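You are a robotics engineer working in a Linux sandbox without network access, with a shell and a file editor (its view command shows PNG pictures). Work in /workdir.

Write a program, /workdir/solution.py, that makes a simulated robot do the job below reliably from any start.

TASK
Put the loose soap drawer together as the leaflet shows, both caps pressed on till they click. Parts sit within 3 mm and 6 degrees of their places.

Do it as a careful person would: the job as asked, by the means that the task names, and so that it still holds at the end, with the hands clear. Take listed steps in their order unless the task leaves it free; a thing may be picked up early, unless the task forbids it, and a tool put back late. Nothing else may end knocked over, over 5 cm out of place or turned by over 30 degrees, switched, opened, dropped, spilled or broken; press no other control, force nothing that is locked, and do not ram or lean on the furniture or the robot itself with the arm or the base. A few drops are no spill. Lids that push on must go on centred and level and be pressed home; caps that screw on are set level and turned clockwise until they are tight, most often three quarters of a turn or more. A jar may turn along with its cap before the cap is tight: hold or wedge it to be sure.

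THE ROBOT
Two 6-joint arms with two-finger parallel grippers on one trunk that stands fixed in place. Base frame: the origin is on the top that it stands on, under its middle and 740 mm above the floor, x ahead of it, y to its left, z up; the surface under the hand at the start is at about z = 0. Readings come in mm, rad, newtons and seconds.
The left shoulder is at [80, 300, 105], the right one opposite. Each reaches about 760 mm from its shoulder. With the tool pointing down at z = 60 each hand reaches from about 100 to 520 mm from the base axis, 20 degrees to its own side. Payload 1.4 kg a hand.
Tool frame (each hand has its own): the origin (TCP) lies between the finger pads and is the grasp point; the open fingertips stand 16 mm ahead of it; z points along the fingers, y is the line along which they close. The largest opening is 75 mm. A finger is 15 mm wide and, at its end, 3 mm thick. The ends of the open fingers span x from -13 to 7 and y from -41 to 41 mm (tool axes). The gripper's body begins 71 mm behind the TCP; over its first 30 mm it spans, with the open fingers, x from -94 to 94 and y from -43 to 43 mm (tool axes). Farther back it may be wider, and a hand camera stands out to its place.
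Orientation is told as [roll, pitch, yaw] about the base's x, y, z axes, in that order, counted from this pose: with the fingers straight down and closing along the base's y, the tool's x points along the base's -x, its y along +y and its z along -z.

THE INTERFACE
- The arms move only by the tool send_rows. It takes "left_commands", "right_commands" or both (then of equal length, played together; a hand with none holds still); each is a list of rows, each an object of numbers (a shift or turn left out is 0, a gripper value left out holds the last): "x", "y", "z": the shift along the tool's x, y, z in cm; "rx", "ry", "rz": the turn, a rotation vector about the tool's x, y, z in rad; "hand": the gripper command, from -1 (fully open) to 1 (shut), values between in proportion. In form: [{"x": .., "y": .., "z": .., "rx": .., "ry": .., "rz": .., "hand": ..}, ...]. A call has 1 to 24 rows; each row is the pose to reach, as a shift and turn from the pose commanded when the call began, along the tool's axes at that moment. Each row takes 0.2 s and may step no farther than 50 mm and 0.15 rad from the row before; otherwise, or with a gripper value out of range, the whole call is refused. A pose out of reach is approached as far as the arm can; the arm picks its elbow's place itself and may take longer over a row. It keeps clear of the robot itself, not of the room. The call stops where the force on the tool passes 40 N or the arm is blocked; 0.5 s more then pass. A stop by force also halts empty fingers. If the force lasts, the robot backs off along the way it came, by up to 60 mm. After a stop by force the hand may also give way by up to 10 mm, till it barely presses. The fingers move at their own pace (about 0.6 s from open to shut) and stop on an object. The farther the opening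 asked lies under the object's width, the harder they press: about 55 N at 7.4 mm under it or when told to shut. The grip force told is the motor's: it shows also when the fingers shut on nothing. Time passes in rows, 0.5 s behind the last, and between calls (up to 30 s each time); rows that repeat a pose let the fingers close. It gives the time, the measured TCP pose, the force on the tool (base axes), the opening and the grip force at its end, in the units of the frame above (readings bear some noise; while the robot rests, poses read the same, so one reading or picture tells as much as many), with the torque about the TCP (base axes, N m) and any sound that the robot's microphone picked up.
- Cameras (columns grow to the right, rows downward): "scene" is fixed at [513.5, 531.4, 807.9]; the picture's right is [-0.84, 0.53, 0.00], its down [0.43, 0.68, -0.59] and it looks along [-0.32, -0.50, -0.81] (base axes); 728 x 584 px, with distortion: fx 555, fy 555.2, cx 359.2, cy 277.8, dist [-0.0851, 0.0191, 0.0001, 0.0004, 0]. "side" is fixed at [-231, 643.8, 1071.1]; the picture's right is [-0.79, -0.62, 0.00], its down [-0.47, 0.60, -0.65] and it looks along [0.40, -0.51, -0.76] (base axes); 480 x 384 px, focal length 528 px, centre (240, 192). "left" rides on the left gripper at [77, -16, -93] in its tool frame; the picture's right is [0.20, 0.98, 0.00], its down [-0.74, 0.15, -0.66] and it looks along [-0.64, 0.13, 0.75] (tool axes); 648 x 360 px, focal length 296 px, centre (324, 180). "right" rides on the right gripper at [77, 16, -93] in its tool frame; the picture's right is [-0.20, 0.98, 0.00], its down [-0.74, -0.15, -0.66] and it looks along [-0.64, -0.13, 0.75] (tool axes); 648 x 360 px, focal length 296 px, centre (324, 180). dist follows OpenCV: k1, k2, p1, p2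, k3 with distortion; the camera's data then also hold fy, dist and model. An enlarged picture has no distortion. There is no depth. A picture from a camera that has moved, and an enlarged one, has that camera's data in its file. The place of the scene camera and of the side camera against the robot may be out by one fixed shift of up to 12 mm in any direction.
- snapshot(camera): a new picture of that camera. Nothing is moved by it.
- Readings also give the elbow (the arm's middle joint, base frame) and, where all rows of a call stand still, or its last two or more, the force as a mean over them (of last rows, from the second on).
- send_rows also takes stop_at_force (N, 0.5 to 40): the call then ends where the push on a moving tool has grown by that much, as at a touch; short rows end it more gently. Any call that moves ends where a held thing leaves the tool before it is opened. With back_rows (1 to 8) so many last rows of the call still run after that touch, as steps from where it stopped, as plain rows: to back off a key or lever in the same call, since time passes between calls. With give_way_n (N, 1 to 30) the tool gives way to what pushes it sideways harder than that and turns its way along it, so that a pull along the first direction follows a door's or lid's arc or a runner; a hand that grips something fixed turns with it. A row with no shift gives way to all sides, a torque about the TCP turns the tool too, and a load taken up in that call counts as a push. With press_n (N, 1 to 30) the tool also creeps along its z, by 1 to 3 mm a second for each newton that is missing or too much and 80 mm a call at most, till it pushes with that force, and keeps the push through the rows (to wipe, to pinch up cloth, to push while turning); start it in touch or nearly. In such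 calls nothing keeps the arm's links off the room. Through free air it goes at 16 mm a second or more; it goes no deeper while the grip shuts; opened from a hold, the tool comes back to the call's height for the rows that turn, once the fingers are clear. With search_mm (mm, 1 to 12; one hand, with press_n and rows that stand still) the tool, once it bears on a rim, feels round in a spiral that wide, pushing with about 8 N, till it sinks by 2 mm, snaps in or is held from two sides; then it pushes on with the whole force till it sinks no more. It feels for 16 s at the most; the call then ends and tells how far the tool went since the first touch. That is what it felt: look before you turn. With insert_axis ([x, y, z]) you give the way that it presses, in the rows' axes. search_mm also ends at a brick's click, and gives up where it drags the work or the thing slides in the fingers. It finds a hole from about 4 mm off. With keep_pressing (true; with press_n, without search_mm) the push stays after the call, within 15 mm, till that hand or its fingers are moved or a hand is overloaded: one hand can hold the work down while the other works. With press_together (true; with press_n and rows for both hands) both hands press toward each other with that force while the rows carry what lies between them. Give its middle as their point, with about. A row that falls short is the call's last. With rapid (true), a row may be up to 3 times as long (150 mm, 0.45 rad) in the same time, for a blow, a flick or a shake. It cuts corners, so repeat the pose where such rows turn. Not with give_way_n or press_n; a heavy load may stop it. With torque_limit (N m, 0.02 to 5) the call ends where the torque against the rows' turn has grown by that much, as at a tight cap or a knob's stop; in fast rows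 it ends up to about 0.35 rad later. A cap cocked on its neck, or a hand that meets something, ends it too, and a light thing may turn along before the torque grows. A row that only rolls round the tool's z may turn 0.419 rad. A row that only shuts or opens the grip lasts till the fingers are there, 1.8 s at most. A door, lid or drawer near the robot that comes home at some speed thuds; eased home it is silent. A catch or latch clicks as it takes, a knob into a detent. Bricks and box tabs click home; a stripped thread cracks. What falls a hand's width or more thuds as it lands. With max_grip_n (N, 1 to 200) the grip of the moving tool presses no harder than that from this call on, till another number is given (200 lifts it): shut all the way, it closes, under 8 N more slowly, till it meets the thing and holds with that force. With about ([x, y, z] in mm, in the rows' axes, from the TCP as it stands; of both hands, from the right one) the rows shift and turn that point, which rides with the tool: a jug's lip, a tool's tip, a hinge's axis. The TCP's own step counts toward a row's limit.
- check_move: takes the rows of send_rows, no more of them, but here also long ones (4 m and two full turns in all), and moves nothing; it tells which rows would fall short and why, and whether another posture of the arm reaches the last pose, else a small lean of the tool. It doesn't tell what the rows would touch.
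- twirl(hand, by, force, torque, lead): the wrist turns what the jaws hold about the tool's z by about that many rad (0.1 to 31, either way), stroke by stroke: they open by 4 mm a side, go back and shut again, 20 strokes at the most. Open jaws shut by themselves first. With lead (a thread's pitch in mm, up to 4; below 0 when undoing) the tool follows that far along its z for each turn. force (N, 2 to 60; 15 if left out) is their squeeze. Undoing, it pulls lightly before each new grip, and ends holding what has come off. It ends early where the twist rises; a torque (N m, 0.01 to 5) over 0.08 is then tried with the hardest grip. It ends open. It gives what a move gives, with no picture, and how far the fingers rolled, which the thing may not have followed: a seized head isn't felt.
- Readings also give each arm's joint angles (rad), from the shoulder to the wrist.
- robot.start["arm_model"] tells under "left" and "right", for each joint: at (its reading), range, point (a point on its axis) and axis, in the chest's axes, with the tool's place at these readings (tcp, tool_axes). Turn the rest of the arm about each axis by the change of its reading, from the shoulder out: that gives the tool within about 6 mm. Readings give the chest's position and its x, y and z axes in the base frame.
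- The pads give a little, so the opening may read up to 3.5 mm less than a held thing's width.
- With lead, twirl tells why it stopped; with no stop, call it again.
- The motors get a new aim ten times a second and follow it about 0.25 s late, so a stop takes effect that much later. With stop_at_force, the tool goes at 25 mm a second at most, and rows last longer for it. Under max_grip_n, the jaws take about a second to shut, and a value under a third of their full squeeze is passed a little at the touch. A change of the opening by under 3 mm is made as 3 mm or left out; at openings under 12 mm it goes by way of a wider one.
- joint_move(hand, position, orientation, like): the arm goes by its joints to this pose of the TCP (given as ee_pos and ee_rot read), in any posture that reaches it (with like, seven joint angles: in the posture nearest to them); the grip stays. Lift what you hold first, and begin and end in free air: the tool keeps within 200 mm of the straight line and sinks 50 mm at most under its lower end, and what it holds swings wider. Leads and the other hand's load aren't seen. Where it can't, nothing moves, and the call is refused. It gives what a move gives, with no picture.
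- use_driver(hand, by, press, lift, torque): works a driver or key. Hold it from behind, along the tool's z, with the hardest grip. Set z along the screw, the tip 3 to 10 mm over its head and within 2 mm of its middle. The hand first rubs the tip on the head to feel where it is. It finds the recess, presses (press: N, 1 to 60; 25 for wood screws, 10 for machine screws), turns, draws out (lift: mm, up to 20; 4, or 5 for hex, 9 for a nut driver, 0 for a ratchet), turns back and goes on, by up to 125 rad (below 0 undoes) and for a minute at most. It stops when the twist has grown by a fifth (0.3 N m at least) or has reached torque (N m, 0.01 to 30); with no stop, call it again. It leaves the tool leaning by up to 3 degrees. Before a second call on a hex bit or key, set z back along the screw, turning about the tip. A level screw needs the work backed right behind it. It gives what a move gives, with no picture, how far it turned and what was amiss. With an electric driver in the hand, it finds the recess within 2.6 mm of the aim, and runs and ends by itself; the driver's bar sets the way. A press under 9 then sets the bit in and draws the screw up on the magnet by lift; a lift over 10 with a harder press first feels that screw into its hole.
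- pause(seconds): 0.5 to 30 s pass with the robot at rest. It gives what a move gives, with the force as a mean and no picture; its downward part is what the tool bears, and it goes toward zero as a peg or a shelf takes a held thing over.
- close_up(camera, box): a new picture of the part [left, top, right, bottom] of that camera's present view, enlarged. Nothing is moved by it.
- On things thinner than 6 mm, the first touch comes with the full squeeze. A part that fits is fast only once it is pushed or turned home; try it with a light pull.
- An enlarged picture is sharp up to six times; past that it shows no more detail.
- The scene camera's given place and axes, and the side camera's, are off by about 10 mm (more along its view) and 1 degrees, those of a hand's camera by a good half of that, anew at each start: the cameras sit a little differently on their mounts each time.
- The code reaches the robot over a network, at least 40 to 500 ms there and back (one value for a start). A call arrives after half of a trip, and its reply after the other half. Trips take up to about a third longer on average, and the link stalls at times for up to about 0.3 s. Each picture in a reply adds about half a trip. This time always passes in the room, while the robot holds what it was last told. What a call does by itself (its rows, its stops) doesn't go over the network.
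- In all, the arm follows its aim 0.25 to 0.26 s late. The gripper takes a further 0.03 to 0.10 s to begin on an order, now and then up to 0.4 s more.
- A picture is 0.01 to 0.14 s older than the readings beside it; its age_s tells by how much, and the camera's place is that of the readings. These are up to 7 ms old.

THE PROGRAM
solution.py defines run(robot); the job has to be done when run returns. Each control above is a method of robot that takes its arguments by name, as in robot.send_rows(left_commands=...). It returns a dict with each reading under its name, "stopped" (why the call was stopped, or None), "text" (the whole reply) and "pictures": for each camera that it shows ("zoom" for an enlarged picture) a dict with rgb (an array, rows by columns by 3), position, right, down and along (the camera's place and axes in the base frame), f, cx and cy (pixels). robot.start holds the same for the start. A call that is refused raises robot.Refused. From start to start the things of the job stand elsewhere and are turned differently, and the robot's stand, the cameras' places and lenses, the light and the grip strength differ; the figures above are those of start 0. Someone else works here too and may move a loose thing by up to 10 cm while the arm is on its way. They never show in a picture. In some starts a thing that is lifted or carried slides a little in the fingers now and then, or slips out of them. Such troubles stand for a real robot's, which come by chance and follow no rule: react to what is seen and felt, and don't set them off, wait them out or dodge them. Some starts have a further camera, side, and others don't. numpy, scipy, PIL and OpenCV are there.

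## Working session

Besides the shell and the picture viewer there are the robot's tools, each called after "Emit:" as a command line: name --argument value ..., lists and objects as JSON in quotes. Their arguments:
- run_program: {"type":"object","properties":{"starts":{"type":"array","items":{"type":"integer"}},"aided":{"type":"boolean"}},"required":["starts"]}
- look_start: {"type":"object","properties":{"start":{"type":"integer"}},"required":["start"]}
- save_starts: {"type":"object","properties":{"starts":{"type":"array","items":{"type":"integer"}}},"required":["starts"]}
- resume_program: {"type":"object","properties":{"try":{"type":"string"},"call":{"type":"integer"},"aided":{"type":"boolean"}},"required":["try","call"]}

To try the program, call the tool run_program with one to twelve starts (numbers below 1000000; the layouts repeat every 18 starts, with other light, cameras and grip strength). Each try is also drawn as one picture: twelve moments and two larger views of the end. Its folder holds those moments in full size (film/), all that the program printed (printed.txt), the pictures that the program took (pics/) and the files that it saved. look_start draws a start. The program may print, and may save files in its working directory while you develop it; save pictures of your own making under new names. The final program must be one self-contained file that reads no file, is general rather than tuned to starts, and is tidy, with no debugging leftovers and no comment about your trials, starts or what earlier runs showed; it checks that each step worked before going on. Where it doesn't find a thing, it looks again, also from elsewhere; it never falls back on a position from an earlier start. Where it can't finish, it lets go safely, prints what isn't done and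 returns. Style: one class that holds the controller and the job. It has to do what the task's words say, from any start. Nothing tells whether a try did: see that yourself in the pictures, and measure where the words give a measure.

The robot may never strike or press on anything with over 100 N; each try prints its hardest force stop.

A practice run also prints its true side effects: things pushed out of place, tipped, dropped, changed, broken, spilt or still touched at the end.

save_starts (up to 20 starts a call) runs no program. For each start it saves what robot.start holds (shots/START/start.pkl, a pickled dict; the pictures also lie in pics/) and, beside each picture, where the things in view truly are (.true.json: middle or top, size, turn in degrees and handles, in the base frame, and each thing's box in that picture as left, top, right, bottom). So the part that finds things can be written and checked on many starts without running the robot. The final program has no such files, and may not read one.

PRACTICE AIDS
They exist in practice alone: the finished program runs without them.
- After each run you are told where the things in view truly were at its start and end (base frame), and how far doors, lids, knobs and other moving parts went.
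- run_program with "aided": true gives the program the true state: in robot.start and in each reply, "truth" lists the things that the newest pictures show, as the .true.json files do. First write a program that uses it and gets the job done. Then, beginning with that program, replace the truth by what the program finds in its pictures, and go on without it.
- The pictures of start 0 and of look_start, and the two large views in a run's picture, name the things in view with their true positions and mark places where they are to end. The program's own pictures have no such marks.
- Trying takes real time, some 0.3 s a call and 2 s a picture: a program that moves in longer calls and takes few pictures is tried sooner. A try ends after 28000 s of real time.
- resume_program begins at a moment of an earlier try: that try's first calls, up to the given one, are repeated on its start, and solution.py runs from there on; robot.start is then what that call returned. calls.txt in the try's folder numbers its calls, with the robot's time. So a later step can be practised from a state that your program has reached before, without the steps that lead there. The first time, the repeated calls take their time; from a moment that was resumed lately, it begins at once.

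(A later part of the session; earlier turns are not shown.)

View /workdir/v/a.png

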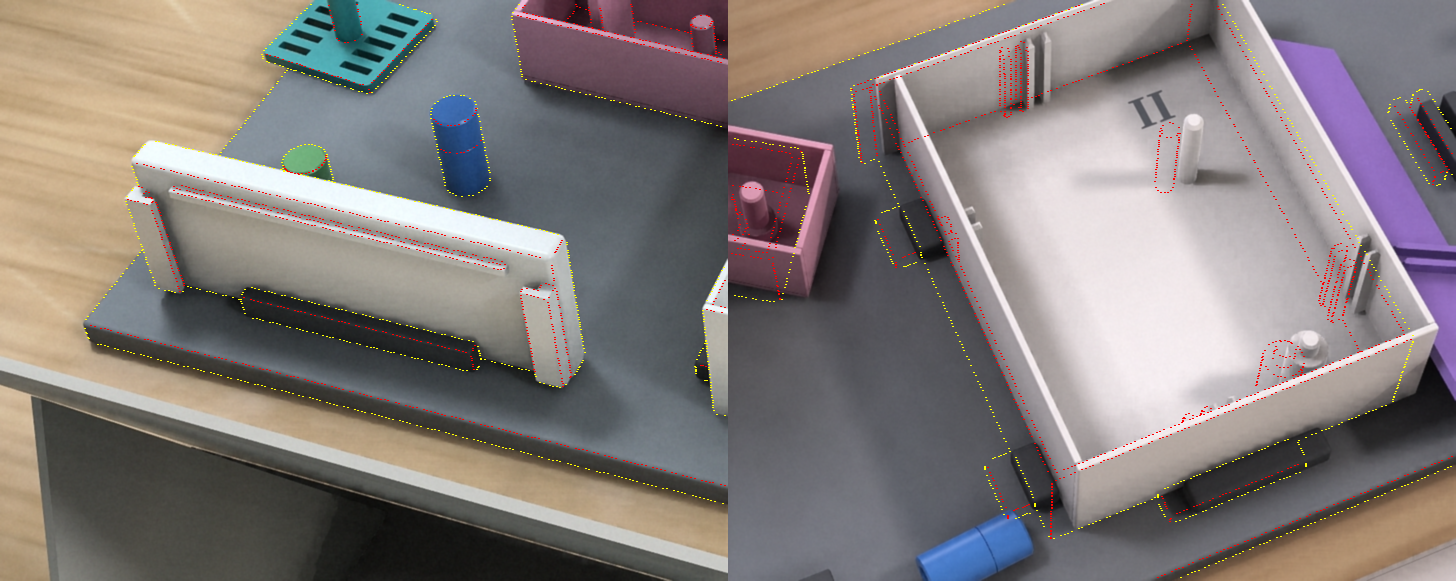

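```bash
cd /workdir; ls; ls src dev runs; cat src/a_geom.py
```

```text
dev
pics
runs
shots
solution.py
src
start0
tools_view.py
v
dev:
P.pkl
__pycache__
core.py
fitted.pkl
kin.py
m0.py
m1.py
m2.py
mont.py
par.py

runs:
002_start1
003_start13
004_start13
006_start13
006_start3
006_start4
007_start1
007_start10
007_start11
007_start12
007_start13
007_start14
007_start17
007_start4
007_start7
007_start9

src:
a_geom.py
c_vision.py
from types import SimpleNamespace as Record

import cv2
import numpy as np
from scipy.spatial import ConvexHull

EX, EY, EZ = np.eye(3)
DOWN = np.diag([-1.0, 1.0, -1.0])


# ---------------------------------------------------------------- poses

def unit(v):
    return v / np.maximum(np.linalg.norm(v, axis=-1, keepdims=True), 1e-9)


def turn(vector):
    """Rotation matrices of rotation vectors."""
    v = np.asarray(vector, float)
    angle = np.linalg.norm(v, axis=-1)[..., None, None]
    k = unit(v)
    cross = np.zeros(v.shape + (3,))
    cross[..., [2, 0, 1], [1, 2, 0]] = k
    cross[..., [1, 2, 0], [2, 0, 1]] = -k
    return np.eye(3) + np.sin(angle) * cross + (1 - np.cos(angle)) * cross @ cross


def turn_vector(rotation):
    return cv2.Rodrigues(np.ascontiguousarray(rotation[:3, :3]))[0].ravel()


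def pose(place=(0, 0, 0), rotation=np.eye(3)):
    place = np.asarray(place, float)
    out = np.zeros(np.broadcast_shapes(place.shape[:-1], rotation.shape[:-2]) + (4, 4))
    out[..., :3, :3], out[..., :3, 3], out[..., 3, 3] = rotation, place, 1
    return out


def inverse(frame):
    back = np.swapaxes(frame[..., :3, :3], -1, -2)
    return pose(-(back @ frame[..., :3, 3:])[..., 0], back)


def apply(frame, points):
    return points @ np.swapaxes(frame[..., :3, :3], -1, -2) + frame[..., None, :3, 3]


def shifted(frame, shift):
    return pose(frame[..., :3, 3] + shift, frame[..., :3, :3])


def nudged(frame, step):
    """The frame shifted by step[:3] and turned about its own origin by step[3:], in outer axes."""
    return pose(frame[..., :3, 3] + step[..., :3], turn(step[..., 3:]) @ frame[..., :3, :3])


def step_to(frame, goal):
    return np.r_[goal[:3, 3] - frame[:3, 3], turn_vector(goal[:3, :3] @ frame[:3, :3].T)]


def spread(mm, degrees):
    """Covariance of a step."""
    return np.diag(np.r_[np.ones(3) * mm, np.radians(np.ones(3) * degrees)] ** 2)


# ---------------------------------------------------------------- shapes

def box(x0, x1, y0, y1, z0, z1, bevel=0.3):
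    return Record(kind="box", low=np.array([min(x0, x1), min(y0, y1), z0], float),
                  high=np.array([max(x0, x1), max(y0, y1), z1], float), bevel=bevel)


def rod(x, y, radius, z0, z1, bevel=1.0):
    return Record(kind="rod", low=np.array([x - radius, y - radius, z0], float),
                  high=np.array([x + radius, y + radius, z1], float), bevel=bevel)


def hull(corners):
    corners = np.array(corners, float)
    return Record(kind="hull", low=corners.min(0), high=corners.max(0), corners=corners,
                  planes=np.unique(ConvexHull(corners).equations.round(6), axis=0))


def line_edge(a, b, side1, side2, bevel=0.0):
    """Rows of edge samples: point, tangent, the two faces' normals, bevel radius."""
    a, b = np.array(a, float), np.array(b, float)
    length = np.linalg.norm(b - a)
    count = max(int(length / 1.5), 1)
    rim = min(bevel + 0.5, length / 2)
    at = rim + (length - 2 * rim) * (np.arange(count)[:, None] + 0.5) / count
    return np.c_[a + unit(b - a) * at, np.tile(np.r_[unit(b - a), side1, side2, bevel], (count, 1))]


def ring_edge(x, y, z, radius, up=0, bevel=0.0, flat=False):
    """A circle about z: a rim that faces up or down, a mark on an end face, or a groove."""
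    angle = np.linspace(0, 2 * np.pi, int(radius * 4.2), endpoint=False)
    out = np.c_[np.cos(angle), np.sin(angle), 0 * angle]
    end = np.tile(EZ * up, (len(out), 1))
    return np.c_[out * radius + [x, y, z], np.cross(EZ, out), end if up else out,
                 end if flat else out, np.full(len(out), bevel)]


def solid_edges(solid):
    low, high = solid.low, solid.high
    if solid.kind == "rod":
        (x, y, _), radius = (low + high) / 2, (high[0] - low[0]) / 2
        flank = line_edge((x, y, low[2] + 1), (x, y, high[2] - 1), 0 * EZ, 0 * EZ)
        flanks = [np.c_[flank[:, :-1], np.full(len(flank), side * radius)] for side in (1, -1)]
        return flanks + [ring_edge(x, y, low[2], radius, -1, solid.bevel),
                         ring_edge(x, y, high[2], radius, 1, solid.bevel)]
    edges = []
    if solid.kind == "box":
        for along in range(3):
            i, j = (along + 1) % 3, (along + 2) % 3
            for si, sj in ((1, 1), (1, -1), (-1, 1), (-1, -1)):
                a = low.copy()
                a[i], a[j] = (high if si > 0 else low)[i], (high if sj > 0 else low)[j]
                b = a + np.eye(3)[along] * (high - low)
                edges.append(line_edge(a, b, np.eye(3)[i] * si, np.eye(3)[j] * sj, solid.bevel))
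        return edges
    on = np.abs(solid.corners @ solid.planes[:, :3].T + solid.planes[:, 3]) < 1e-3
    for i, j in zip(*np.triu_indices(len(solid.planes), 1)):
        ends = solid.corners[on[:, i] & on[:, j]]
        if len(ends) == 2:
            edges.append(line_edge(*ends, solid.planes[i, :3], solid.planes[j, :3]))
    return edges


def gaps(solids, points):
    """Signed distance from points to the nearest of the solids."""
    least = np.full(points.shape[:-1], np.inf)
    for solid in solids:
        if solid.kind == "hull":
            gap = (points @ solid.planes[:, :3].T + solid.planes[:, 3]).max(-1)
        else:
            half = (solid.high - solid.low) / 2
            x, y, z = np.moveaxis(np.abs(points - solid.low - half), -1, 0)
            if solid.kind == "rod":
                x, y, z = np.hypot(x, y) - half[0], -half[1], z - half[2]
            else:
                x, y, z = x - half[0], y - half[1], z - half[2]
            gap = np.sqrt(np.maximum(x, 0) ** 2 + np.maximum(y, 0) ** 2 + np.maximum(z, 0) ** 2)
            gap += np.minimum(np.maximum(np.maximum(x, y), z), 0)
        least = np.minimum(least, gap)
    return least


def ray_depths(solids, origin, rays, shrink=0.0):
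    """How far along each ray, in its own lengths, the first of the solids is met."""
    nearest = np.full(len(rays), np.inf)
    rays = np.where(np.abs(rays) < 1e-9, 1e-9, rays)
    steep = (1 / rays).T
    for solid in solids:
        if solid.kind == "hull":
            rate = solid.planes[:, :3] @ rays.T
            rate[np.abs(rate) < 1e-9] = 1e-9
            at = -(solid.planes[:, :3] @ origin + solid.planes[:, 3] + shrink)[:, None] / rate
            enter, leave = np.where(rate < 0, at, 0).max(0), np.where(rate > 0, at, np.inf).min(0)
        else:
            inset = shrink + 0.3 * solid.bevel * (shrink > 0)
            a = (solid.low + inset - origin)[:, None] * steep
            b = (solid.high - inset - origin)[:, None] * steep
            enter, leave = np.minimum(a, b).max(0), np.maximum(a, b).min(0)
            if solid.kind == "rod":
                off = origin[:2] - (solid.low + solid.high)[:2] / 2
                square = rays[:, 0] ** 2 + rays[:, 1] ** 2
                middle = -(rays[:, :2] @ off) / square
                radius = (solid.high[0] - solid.low[0]) / 2 - inset
                chord = middle ** 2 - (off @ off - radius ** 2) / square
                chord = np.sign(chord) * np.sqrt(np.abs(chord))
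                enter, leave = np.maximum(enter, middle - chord), np.minimum(leave, middle + chord)
        nearest = np.where((enter < leave) & (enter > 0) & (enter < nearest), enter, nearest)
    return nearest


def shape(colour, solids, marks=(), plain=()):
    """A rigid thing: its solids and the edges that show on it. Plain solids show no edges."""
    rows = np.vstack([edge for solid in solids for edge in solid_edges(solid)])
    solids = list(solids) + list(plain)
    point, tangent, side1, side2 = np.split(rows[:, :12], 4, axis=1)
    flank = ~side1.any(1)
    filled = [gaps(solids, point + 0.2 * (a * side1 + b * side2)) < 0 for a, b in ((1, -1), (-1, 1), (1, 1))]
    count = np.sum(filled, axis=0)
    hollow = (count == 2) & ~(filled[0] & filled[1]) & ~flank
    rows[hollow & filled[0], 6:9] *= -1
    rows[hollow & filled[1], 9:12] *= -1
    rows[hollow, 12] = 0
    kept = (count == 0) | hollow | flank
    order = np.flatnonzero(kept)
    rows = np.vstack([rows[kept], *marks])
    hollow = np.r_[hollow[kept], np.zeros(len(rows) - len(order), bool)]
    low, high = np.min([s.low for s in solids], 0), np.max([s.high for s in solids], 0)
    return Record(colour=colour, solids=solids, edges=rows, hollow=hollow, low=low, high=high,
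                  mark=np.arange(len(rows)) >= len(order), middle=(low + high) / 2,
                  radius=np.linalg.norm(high - low) / 2, lot=np.arange(len(rows)) * 0.618034 % 1)
```

```bash
cd /workdir; cat src/c_vision.py; cat dev/core.py dev/mont.py dev/kin.py; cat solution.py
```

```text
# ---------------------------------------------------------------- pictures

HUES = {"purple": (0.58, 0.39, 0.80), "blue": (0.20, 0.42, 0.75), "pink": (0.80, 0.47, 0.58),
        "teal": (0.18, 0.58, 0.58), "red": (0.78, 0.16, 0.16), "green": (0.30, 0.58, 0.27),
        "wood": (0.78, 0.60, 0.42)}
CHROMA = np.array([[1.0, -0.5, -0.5], [0.0, 0.866, -0.866]], np.float32)


def likeness(rgb, colour):
    """From 0 to 1: how well pixels match a colour."""
    red, green, blue = rgb[..., 0], rgb[..., 1], rgb[..., 2]
    bright = np.maximum(np.maximum(red, green), blue)
    if colour == "black":
        return np.clip(1.4 - bright / 100, 0, 1)
    u, v = (red - (green + blue) / 2) / (bright + 12), 0.866 * (green - blue) / (bright + 12)
    if colour == "grey":
        return 1 - likeness(rgb, "wood")
    if colour == "white":
        return np.clip(bright / 200, 0, 1.2) * np.clip(1.5 - 3.5 * np.hypot(u, v), 0, 1)
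    hue = CHROMA @ HUES[colour] / max(HUES[colour])
    strength = float(np.linalg.norm(hue))
    cos, sin = (hue / strength).tolist()
    match = (u * cos + v * sin - 1.6 * np.abs(v * cos - u * sin)) / strength
    return np.clip(2.2 * match - (0.75 if colour == "blue" else 0.4), 0, 1)


def body(name, form, frame, doubt=None):
    """A shape or camera at a pose. With a doubt (a covariance), a fit may move it."""
    return Record(name=name, form=form, pose=frame, doubt=doubt)


def camera_pose(picture):
    axes = np.c_[picture["right"], picture["down"], picture["along"]]
    u, _, v = np.linalg.svd(axes)
    return pose(picture["position"], u @ v)


def view(picture, camera):
    rgb = cv2.GaussianBlur(np.asarray(picture["rgb"], np.float32), (0, 0), 0.7)
    return Record(rgb=rgb, camera=camera, f=picture["f"], size=np.array(rgb.shape[1::-1]),
                  centre=np.array([picture["cx"], picture["cy"]]) - 0.5)


def project(seen, points):
    local = (points - seen.camera.pose[:3, 3]) @ seen.camera.pose[:3, :3]
    depth = np.maximum(local[..., 2], 1.0)
    return local[..., :2] / depth[..., None] * seen.f + seen.centre, depth


def pixel_rays(seen, pixels):
    return np.c_[(pixels - seen.centre) / seen.f, np.ones(len(pixels))] @ seen.camera.pose[:3, :3].T


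def in_frame(seen, pixels, rim=3):
    return ((pixels >= rim) & (pixels <= seen.size - 1 - rim)).all(-1)


def cast(bodies, origin, rays, shrink=0.0):
    """Depth and index of the first body on each ray."""
    depth, which = np.full(len(rays), np.inf), np.full(len(rays), -1)
    ways = unit(rays)
    for index, thing in enumerate(bodies):
        middle = thing.pose[:3, :3] @ thing.form.middle + thing.pose[:3, 3] - origin
        ahead, reach = ways @ middle, middle @ middle - thing.form.radius ** 2
        near = np.flatnonzero((ahead * np.abs(ahead) > reach) | (reach < 0))
        if len(near):
            axes = thing.pose[:3, :3]
            hit = ray_depths(thing.form.solids, (origin - thing.pose[:3, 3]) @ axes, rays[near] @ axes, shrink)
            closer = hit < depth[near]
            depth[near[closer]], which[near[closer]] = hit[closer], index
    return depth, which


def outline(seen, thing, scene, pitch=9.0, most=450):
    """Samples of the thing's edges that the view shows, with their places and normals in the picture."""
    form, axes, eye = thing.form, thing.pose[:3, :3], seen.camera.pose[:3, 3]
    pixel, depth = project(seen, apply(thing.pose, form.edges[:, :3]))
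    index = np.flatnonzero((depth > 25) & in_frame(seen, pixel, -60))
    share = 1.5 * seen.f / depth[index] / pitch
    share *= np.clip(60 / (form.radius * seen.f / depth[index]), 1, 3)
    share *= min(1.0, 2 * most / max(np.minimum(share, 1).sum(), 1))
    index = index[form.lot[index] < share]
    point, tangent, side1, side2 = np.split(form.edges[index, :12], 4, axis=1)
    bevel = form.edges[index, 12:]
    sight = unit((eye - thing.pose[:3, 3]) @ axes - point)
    facing1, facing2 = (side1 * sight).sum(1), (side2 * sight).sum(1)
    flank, both = ~side1.any(1), side1 + side2
    out = unit(np.cross(tangent, sight))
    out *= np.where((out * both).sum(1, keepdims=True) < 0, -1, 1)
    rim = flank | ((facing1 * facing2 < 0) & ~form.hollow[index])
    point = point + bevel * (np.where(rim[:, None], out, unit(both)) - both)
    out[flank] *= np.sign(bevel[flank])
    world = apply(thing.pose, point)
    pixel, depth = project(seen, world)
    along = project(seen, world + 0.1 * tangent @ axes.T)[0] - pixel
    normal = unit(along)[:, ::-1] * [1, -1]
    normal *= np.sign(((project(seen, world + 0.1 * out @ axes.T)[0] - pixel) * normal).sum(1, keepdims=True) + 1e-12)
    keep = (rim | (np.minimum(facing1, facing2) > np.where(form.mark[index], 0.2, 0.06))) & in_frame(seen, pixel)
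    keep &= np.linalg.norm(along, axis=1) > 0.02 * seen.f / depth
    keep = np.flatnonzero(keep)
    keep = keep[cast(scene, eye, pixel_rays(seen, pixel[keep]), 0.12)[0] > depth[keep] - 1.0]
    beyond = cast(scene, eye, pixel_rays(seen, pixel[keep] + 3 * normal[keep]))[1]
    alike = np.array([other.form.colour == form.colour for other in scene] + [False])
    return Record(seen=seen, thing=thing, index=index[keep], point=point[keep], pixel=pixel[keep],
                  normal=normal[keep], depth=depth[keep], rim=rim[keep], free=rim[keep] & ~alike[beyond],
                  soft=np.where(rim[keep], 0.0, 0.4 * np.abs(bevel[keep, 0])))


def profiles(line, reach):
    """Edge strength across each sample, from -reach to reach pixels."""
    steps = np.arange(-reach - 3, reach + 4, dtype=np.float32)
    across = (line.pixel[:, None] + steps[:, None] * line.normal[:, None]).astype(np.float32)
    tangent = (line.normal[:, None, ::-1] * [1, -1]).astype(np.float32)
    rgb = sum(cv2.remap(line.seen.rgb, across + k * tangent, None, cv2.INTER_LINEAR, borderMode=cv2.BORDER_REPLICATE)
              for k in (-2.0, 0.0, 2.0)) / 3
    change = np.linalg.norm(rgb[:, 4:-2] - rgb[:, 2:-4], axis=2)
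    strength = change ** 2 / (change ** 2 + 9.0 ** 2)
    like = likeness(rgb, line.thing.form.colour)
    inside, outside = like[:, :-6], like[:, 6:]
    if line.thing.form.colour in HUES:
        gate = np.where(line.free[:, None], np.clip(2 * (inside - outside), 0.03, 1),
                        np.clip(np.minimum(inside, outside), 0.03, 0.6))
    else:
        gate = np.where(line.free[:, None], np.clip(0.45 + 3.5 * (inside - outside), 0.15, 1), 0.6)
    return change, strength * gate


def find_peaks(line, reach, count=4):
    """Adds the likeliest edge crossings of each sample to the outline."""
    change, score = profiles(line, reach)
    before, here, after = change[:, :-2], change[:, 1:-1], change[:, 2:]
    score = score[:, 1:-1] * ((here > before) & (here >= after))
    steps = np.arange(1 - reach, reach)
    best = np.argsort(-score * np.exp(-0.7 * (steps / reach) ** 2), axis=1)[:, :count]
    exact = steps + np.clip((before - after) / np.minimum(2 * (before + after - 2 * here), -1e-6), -0.5, 0.5)
    line.offsets = np.take_along_axis(exact, best, 1)
    line.weights = np.take_along_axis(score, best, 1)


def sensitivity(line):
    """The samples' offsets along their normals, and how these change with a step of thing and camera."""
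    seen = line.seen
    world = apply(line.thing.pose, line.point)
    pixel, depth = project(seen, world)
    lean = ((pixel - seen.centre) * line.normal).sum(1)
    rate = np.c_[line.normal * seen.f, -lean] / depth[:, None] @ seen.camera.pose[:3, :3].T
    rates = [(mover, sign * np.c_[rate, np.cross(world - mover.pose[:3, 3], rate)])
             for mover, sign in ((line.thing, 1), (seen.camera, -1)) if mover.doubt is not None]
    return ((pixel - line.pixel) * line.normal).sum(1), rates


def match(line, offset, blur):
    """Each sample's distance to its edge in the picture, and how sure that match is."""
    miss = line.offsets - offset[:, None]
    weight = line.weights * np.exp(-0.5 * (miss / blur[:, None]) ** 2)
    total = weight.sum(1)
    return (weight * miss).sum(1) / (total + 1e-9), total / (total + 0.2)


def noise(line):
    return np.hypot(0.6, (0.12 + line.soft) * line.seen.f / line.depth)


def fit(views, things, scene, rounds=3):
    """Moves the doubtful things and cameras until the things' edges lie on those in the views.

    Each mover gets its remaining covariance as .left, each thing and camera its share of matched
    samples as .score and their number as .count."""
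    movers = list({id(m): m for m in [v.camera for v in views] + things if m.doubt is not None}.values())
    slots = {id(m): slice(6 * i, 6 * i + 6) for i, m in enumerate(movers)}
    priors = [(m.pose.copy(), np.linalg.inv(m.doubt)) for m in movers]
    for mover in movers:
        mover.left = mover.doubt
    lines = []
    for lap in range(rounds if movers else 0):
        lines = [outline(seen, thing, scene) for seen in views for thing in things
                 if thing.doubt is not None or seen.camera.doubt is not None]
        lines = [line for line in lines if len(line.index) > 2]
        for line in lines:
            line.floor = noise(line)
            line.blur = np.sqrt(sum(((rate @ (4 * m.left * (lap > 0) + m.doubt * 0.08 ** lap)) * rate).sum(1)
                                    for m, rate in sensitivity(line)[1]))
            find_peaks(line, int(np.clip(2.2 * np.percentile(line.blur, 80) + 3, 4, 60)))
        for sweep in range(7):
            normal, pull = np.zeros((6 * len(movers),) * 2), np.zeros(6 * len(movers))
            for mover, (start, firm) in zip(movers, priors):
                normal[slots[id(mover)], slots[id(mover)]] = firm
                pull[slots[id(mover)]] = firm @ step_to(mover.pose, start)
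            for line in lines:
                offset, rates = sensitivity(line)
                blur = np.hypot(1.5 * line.floor, line.blur * 0.72 ** sweep)
                miss, sure = match(line, offset, blur)
                weight = 0.25 * sure / (line.floor ** 2 + 0.1 * blur ** 2)
                for mover, rate in rates:
                    pull[slots[id(mover)]] += rate.T @ (weight * miss)
                    for other, other_rate in rates:
                        normal[slots[id(mover)], slots[id(other)]] += rate.T @ (weight[:, None] * other_rate)
            covariance = np.linalg.inv(normal)
            step = covariance @ pull
            for mover in movers:
                mover.pose = nudged(mover.pose, step[slots[id(mover)]])
                mover.left = covariance[slots[id(mover)], slots[id(mover)]]
    for item in things + [seen.camera for seen in views]:
        found = [agreement(line) for line in lines if line.thing is item or line.seen.camera is item]
        item.count = sum(len(f) for f in found)
        item.score = sum(f.sum() for f in found) / max(item.count, 1)
    return lines


def agreement(line):
    return match(line, sensitivity(line)[0], 1.5 * noise(line))[1] * 1.25
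import sys,pickle,time
for _f in ('a_geom','b_shapes','c_vision'):
    try: exec(compile(open(f'/workdir/src/{_f}.py').read(),_f,'exec'))
    except FileNotFoundError: pass
np.set_printoptions(precision=2,suppress=True,linewidth=160)
def draw(seen,things,scene,scale=1,pitch=5):
    im=cv2.resize(np.clip(seen.rgb,0,255).astype(np.uint8),None,fx=scale,fy=scale,interpolation=cv2.INTER_LINEAR)
    for t in things:
        l=outline(seen,t,scene,pitch=pitch,most=2000)
        for p,fr in zip(l.pixel,l.free):
            q=np.round((p+0.5)*scale-0.5).astype(int); im[q[1],q[0]]=(255,255,0) if fr else (255,0,0); im[q[1],min(q[0]+1,im.shape[1]-1)]=(255,255,0) if fr else (255,0,0)
    return im
def hit_plane(seen,px,frame,axis,val):
    o=apply(inverse(frame),seen.camera.pose[None,:3,3])[0]; r=pixel_rays(seen,np.array(px,float).reshape(-1,2))@frame[:3,:3]
    return o+r*((val-o[axis])/r[:,axis])[:,None]
import pickle,glob,cv2,numpy as np,sys
def mont(I,n,path,size=None):
    if size: I=[cv2.resize(i,size,interpolation=cv2.INTER_AREA) for i in I]
    h=max(i.shape[0] for i in I); w=max(i.shape[1] for i in I)
    I=[np.pad(i,((0,h-i.shape[0]),(0,w-i.shape[1]),(0,0))) for i in I]
    while len(I)%n: I.append(np.zeros_like(I[0]))
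    cv2.imwrite(path,np.vstack([np.hstack(I[k:k+n]) for k in range(0,len(I),n)])[:,:,::-1])
def load(s): return pickle.load(open(f'/workdir/runs/007_start{s}/data.pkl','rb'))
def pics(s,tag): return [p for p in load(s)[1] if p['tag']==tag]
import numpy as np, pickle
from scipy.spatial.transform import Rotation as Rot
R0=np.diag([-1.,1,-1])
def rv(v): return Rot.from_rotvec(v).as_matrix()
def lg(R): return Rot.from_matrix(R).as_rotvec()
def T_(R=None,p=(0,0,0)):
    T=np.eye(4)
    if R is not None: T[:3,:3]=R
    T[:3,3]=p; return T
def read_pose(r,h): return T_(Rot.from_euler('xyz',r[h+'_ee_rot']).as_matrix()@R0,r[h+'_ee_pos'])
IDX=[0,1,3,4,5,6]
class Arm:
    def __init__(s,start,h):
        m=start['arm_model'][h]; c=np.array(start['chest position'])
        s.at=np.array(m['at'])[IDX]; s.lim=np.array(m['range'])[IDX]
        s.pt=np.array(m['point'])[IDX]+c; s.ax=np.array(m['axis'])[IDX]; s.ax/=np.linalg.norm(s.ax,axis=1)[:,None]
        s.T0=T_(Rot.from_matrix(np.array(m['tool_axes']).T).as_matrix(),np.array(m['tcp'])+c)
    def fk(s,q,jac=False):
        T=np.eye(4);A=[];P=[]
        for i in range(6):
            A.append(T[:3,:3]@s.ax[i]);P.append(T[:3,:3]@s.pt[i]+T[:3,3])
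            R=rv(s.ax[i]*(q[i]-s.at[i])); T=T@T_(R,s.pt[i]-R@s.pt[i])
        T=T@s.T0
        if not jac: return T
        A=np.array(A);P=np.array(P)
        return T,np.vstack([np.cross(A,T[:3,3]-P).T,A.T])
    def ik(s,T,q=None):
        q=s.at.copy() if q is None else q.copy()
        for i in range(80):
            F,J=s.fk(q,True); e=np.r_[T[:3,3]-F[:3,3],200*lg(T[:3,:3]@F[:3,:3].T)]; J[3:]*=200
            if np.abs(e).max()<0.01: return q
            d=np.linalg.solve(J.T@J+20*np.eye(6),J.T@e); q=np.clip(q+d*min(1,0.4/np.abs(d).max()),*s.lim.T)
        return None
import sys; sys.path.insert(0,'/workdir/dev')
from kin import *
import time, json
def run(robot):
    st=robot.start; out=[]
    def proj(c,P):
        d=np.array(P)-c['position']; return np.array([d@c['right'],d@c['down']])/(d@c['along'])*c['f']+[c['cx'],c['cy']], d@c['along']
    def zoom(cam,P,half,tag,r=None):
        c=st['pictures'][cam]; u,z=proj(c,P); H,W=c['rgb'].shape[:2]; h=max(half*c['f']/z,H/12); w=h*W/H
        b=[int(max(u[0]-w,0)),int(max(u[1]-h,0)),int(min(u[0]+w,W)),int(min(u[1]+h,H))]
        if b[2]-b[0]<20 or b[3]-b[1]<20: return
        p=robot.close_up(camera=cam,box=b)['pictures']['zoom']; p['tag']=tag; p['cam']=cam; p['r']=r; out.append(p)
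    for h,s in (('left',1),('right',-1)):
        r=robot.joint_move(hand=h,position=[330,s*330,430],orientation=[0,-1.4,0])
    p=robot.snapshot(camera='scene')['pictures']['scene']; p['tag']='all'; p['cam']='scene'; out.append(p)
    T={t['name']:t for t in st['truth']}
    for n,t in T.items():
        if n in ('long divider','short divider','liquid gate','softener cup','prewash sieve','level float','drawer front panel','siphon cap','release catch','soap drawer'):
            zoom('scene',t['centre'],max(t['size'])*0.62,n)
    t=T['soap drawer']; a=np.radians(t['yaw']); ex=np.array([np.cos(a),np.sin(a),0]); ey=np.array([-np.sin(a),np.cos(a),0])
    for i in (-1,1):
        for j in (-1,1): zoom('scene',np.array(t['centre'])+ex*42*i+ey*50*j,65,'soap drawer')
    zoom('side',t['centre'],120,'soap drawer')
    r=robot.joint_move(hand='right',position=[330,-100,150],orientation=[0,0,0]); r=robot.pause(seconds=0.5)
    r={k:v for k,v in r.items() if k!='pictures'}
    zoom('scene',[350,-100,230],140,'hand',r); zoom('scene',[340,-100,175],65,'finger',r)
    p=robot.snapshot(camera='right')['pictures']['right']; p['tag']='own'; p['cam']='right'; p['r']=r; out.append(p)
    pickle.dump((T,out),open('data.pkl','wb'))
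```

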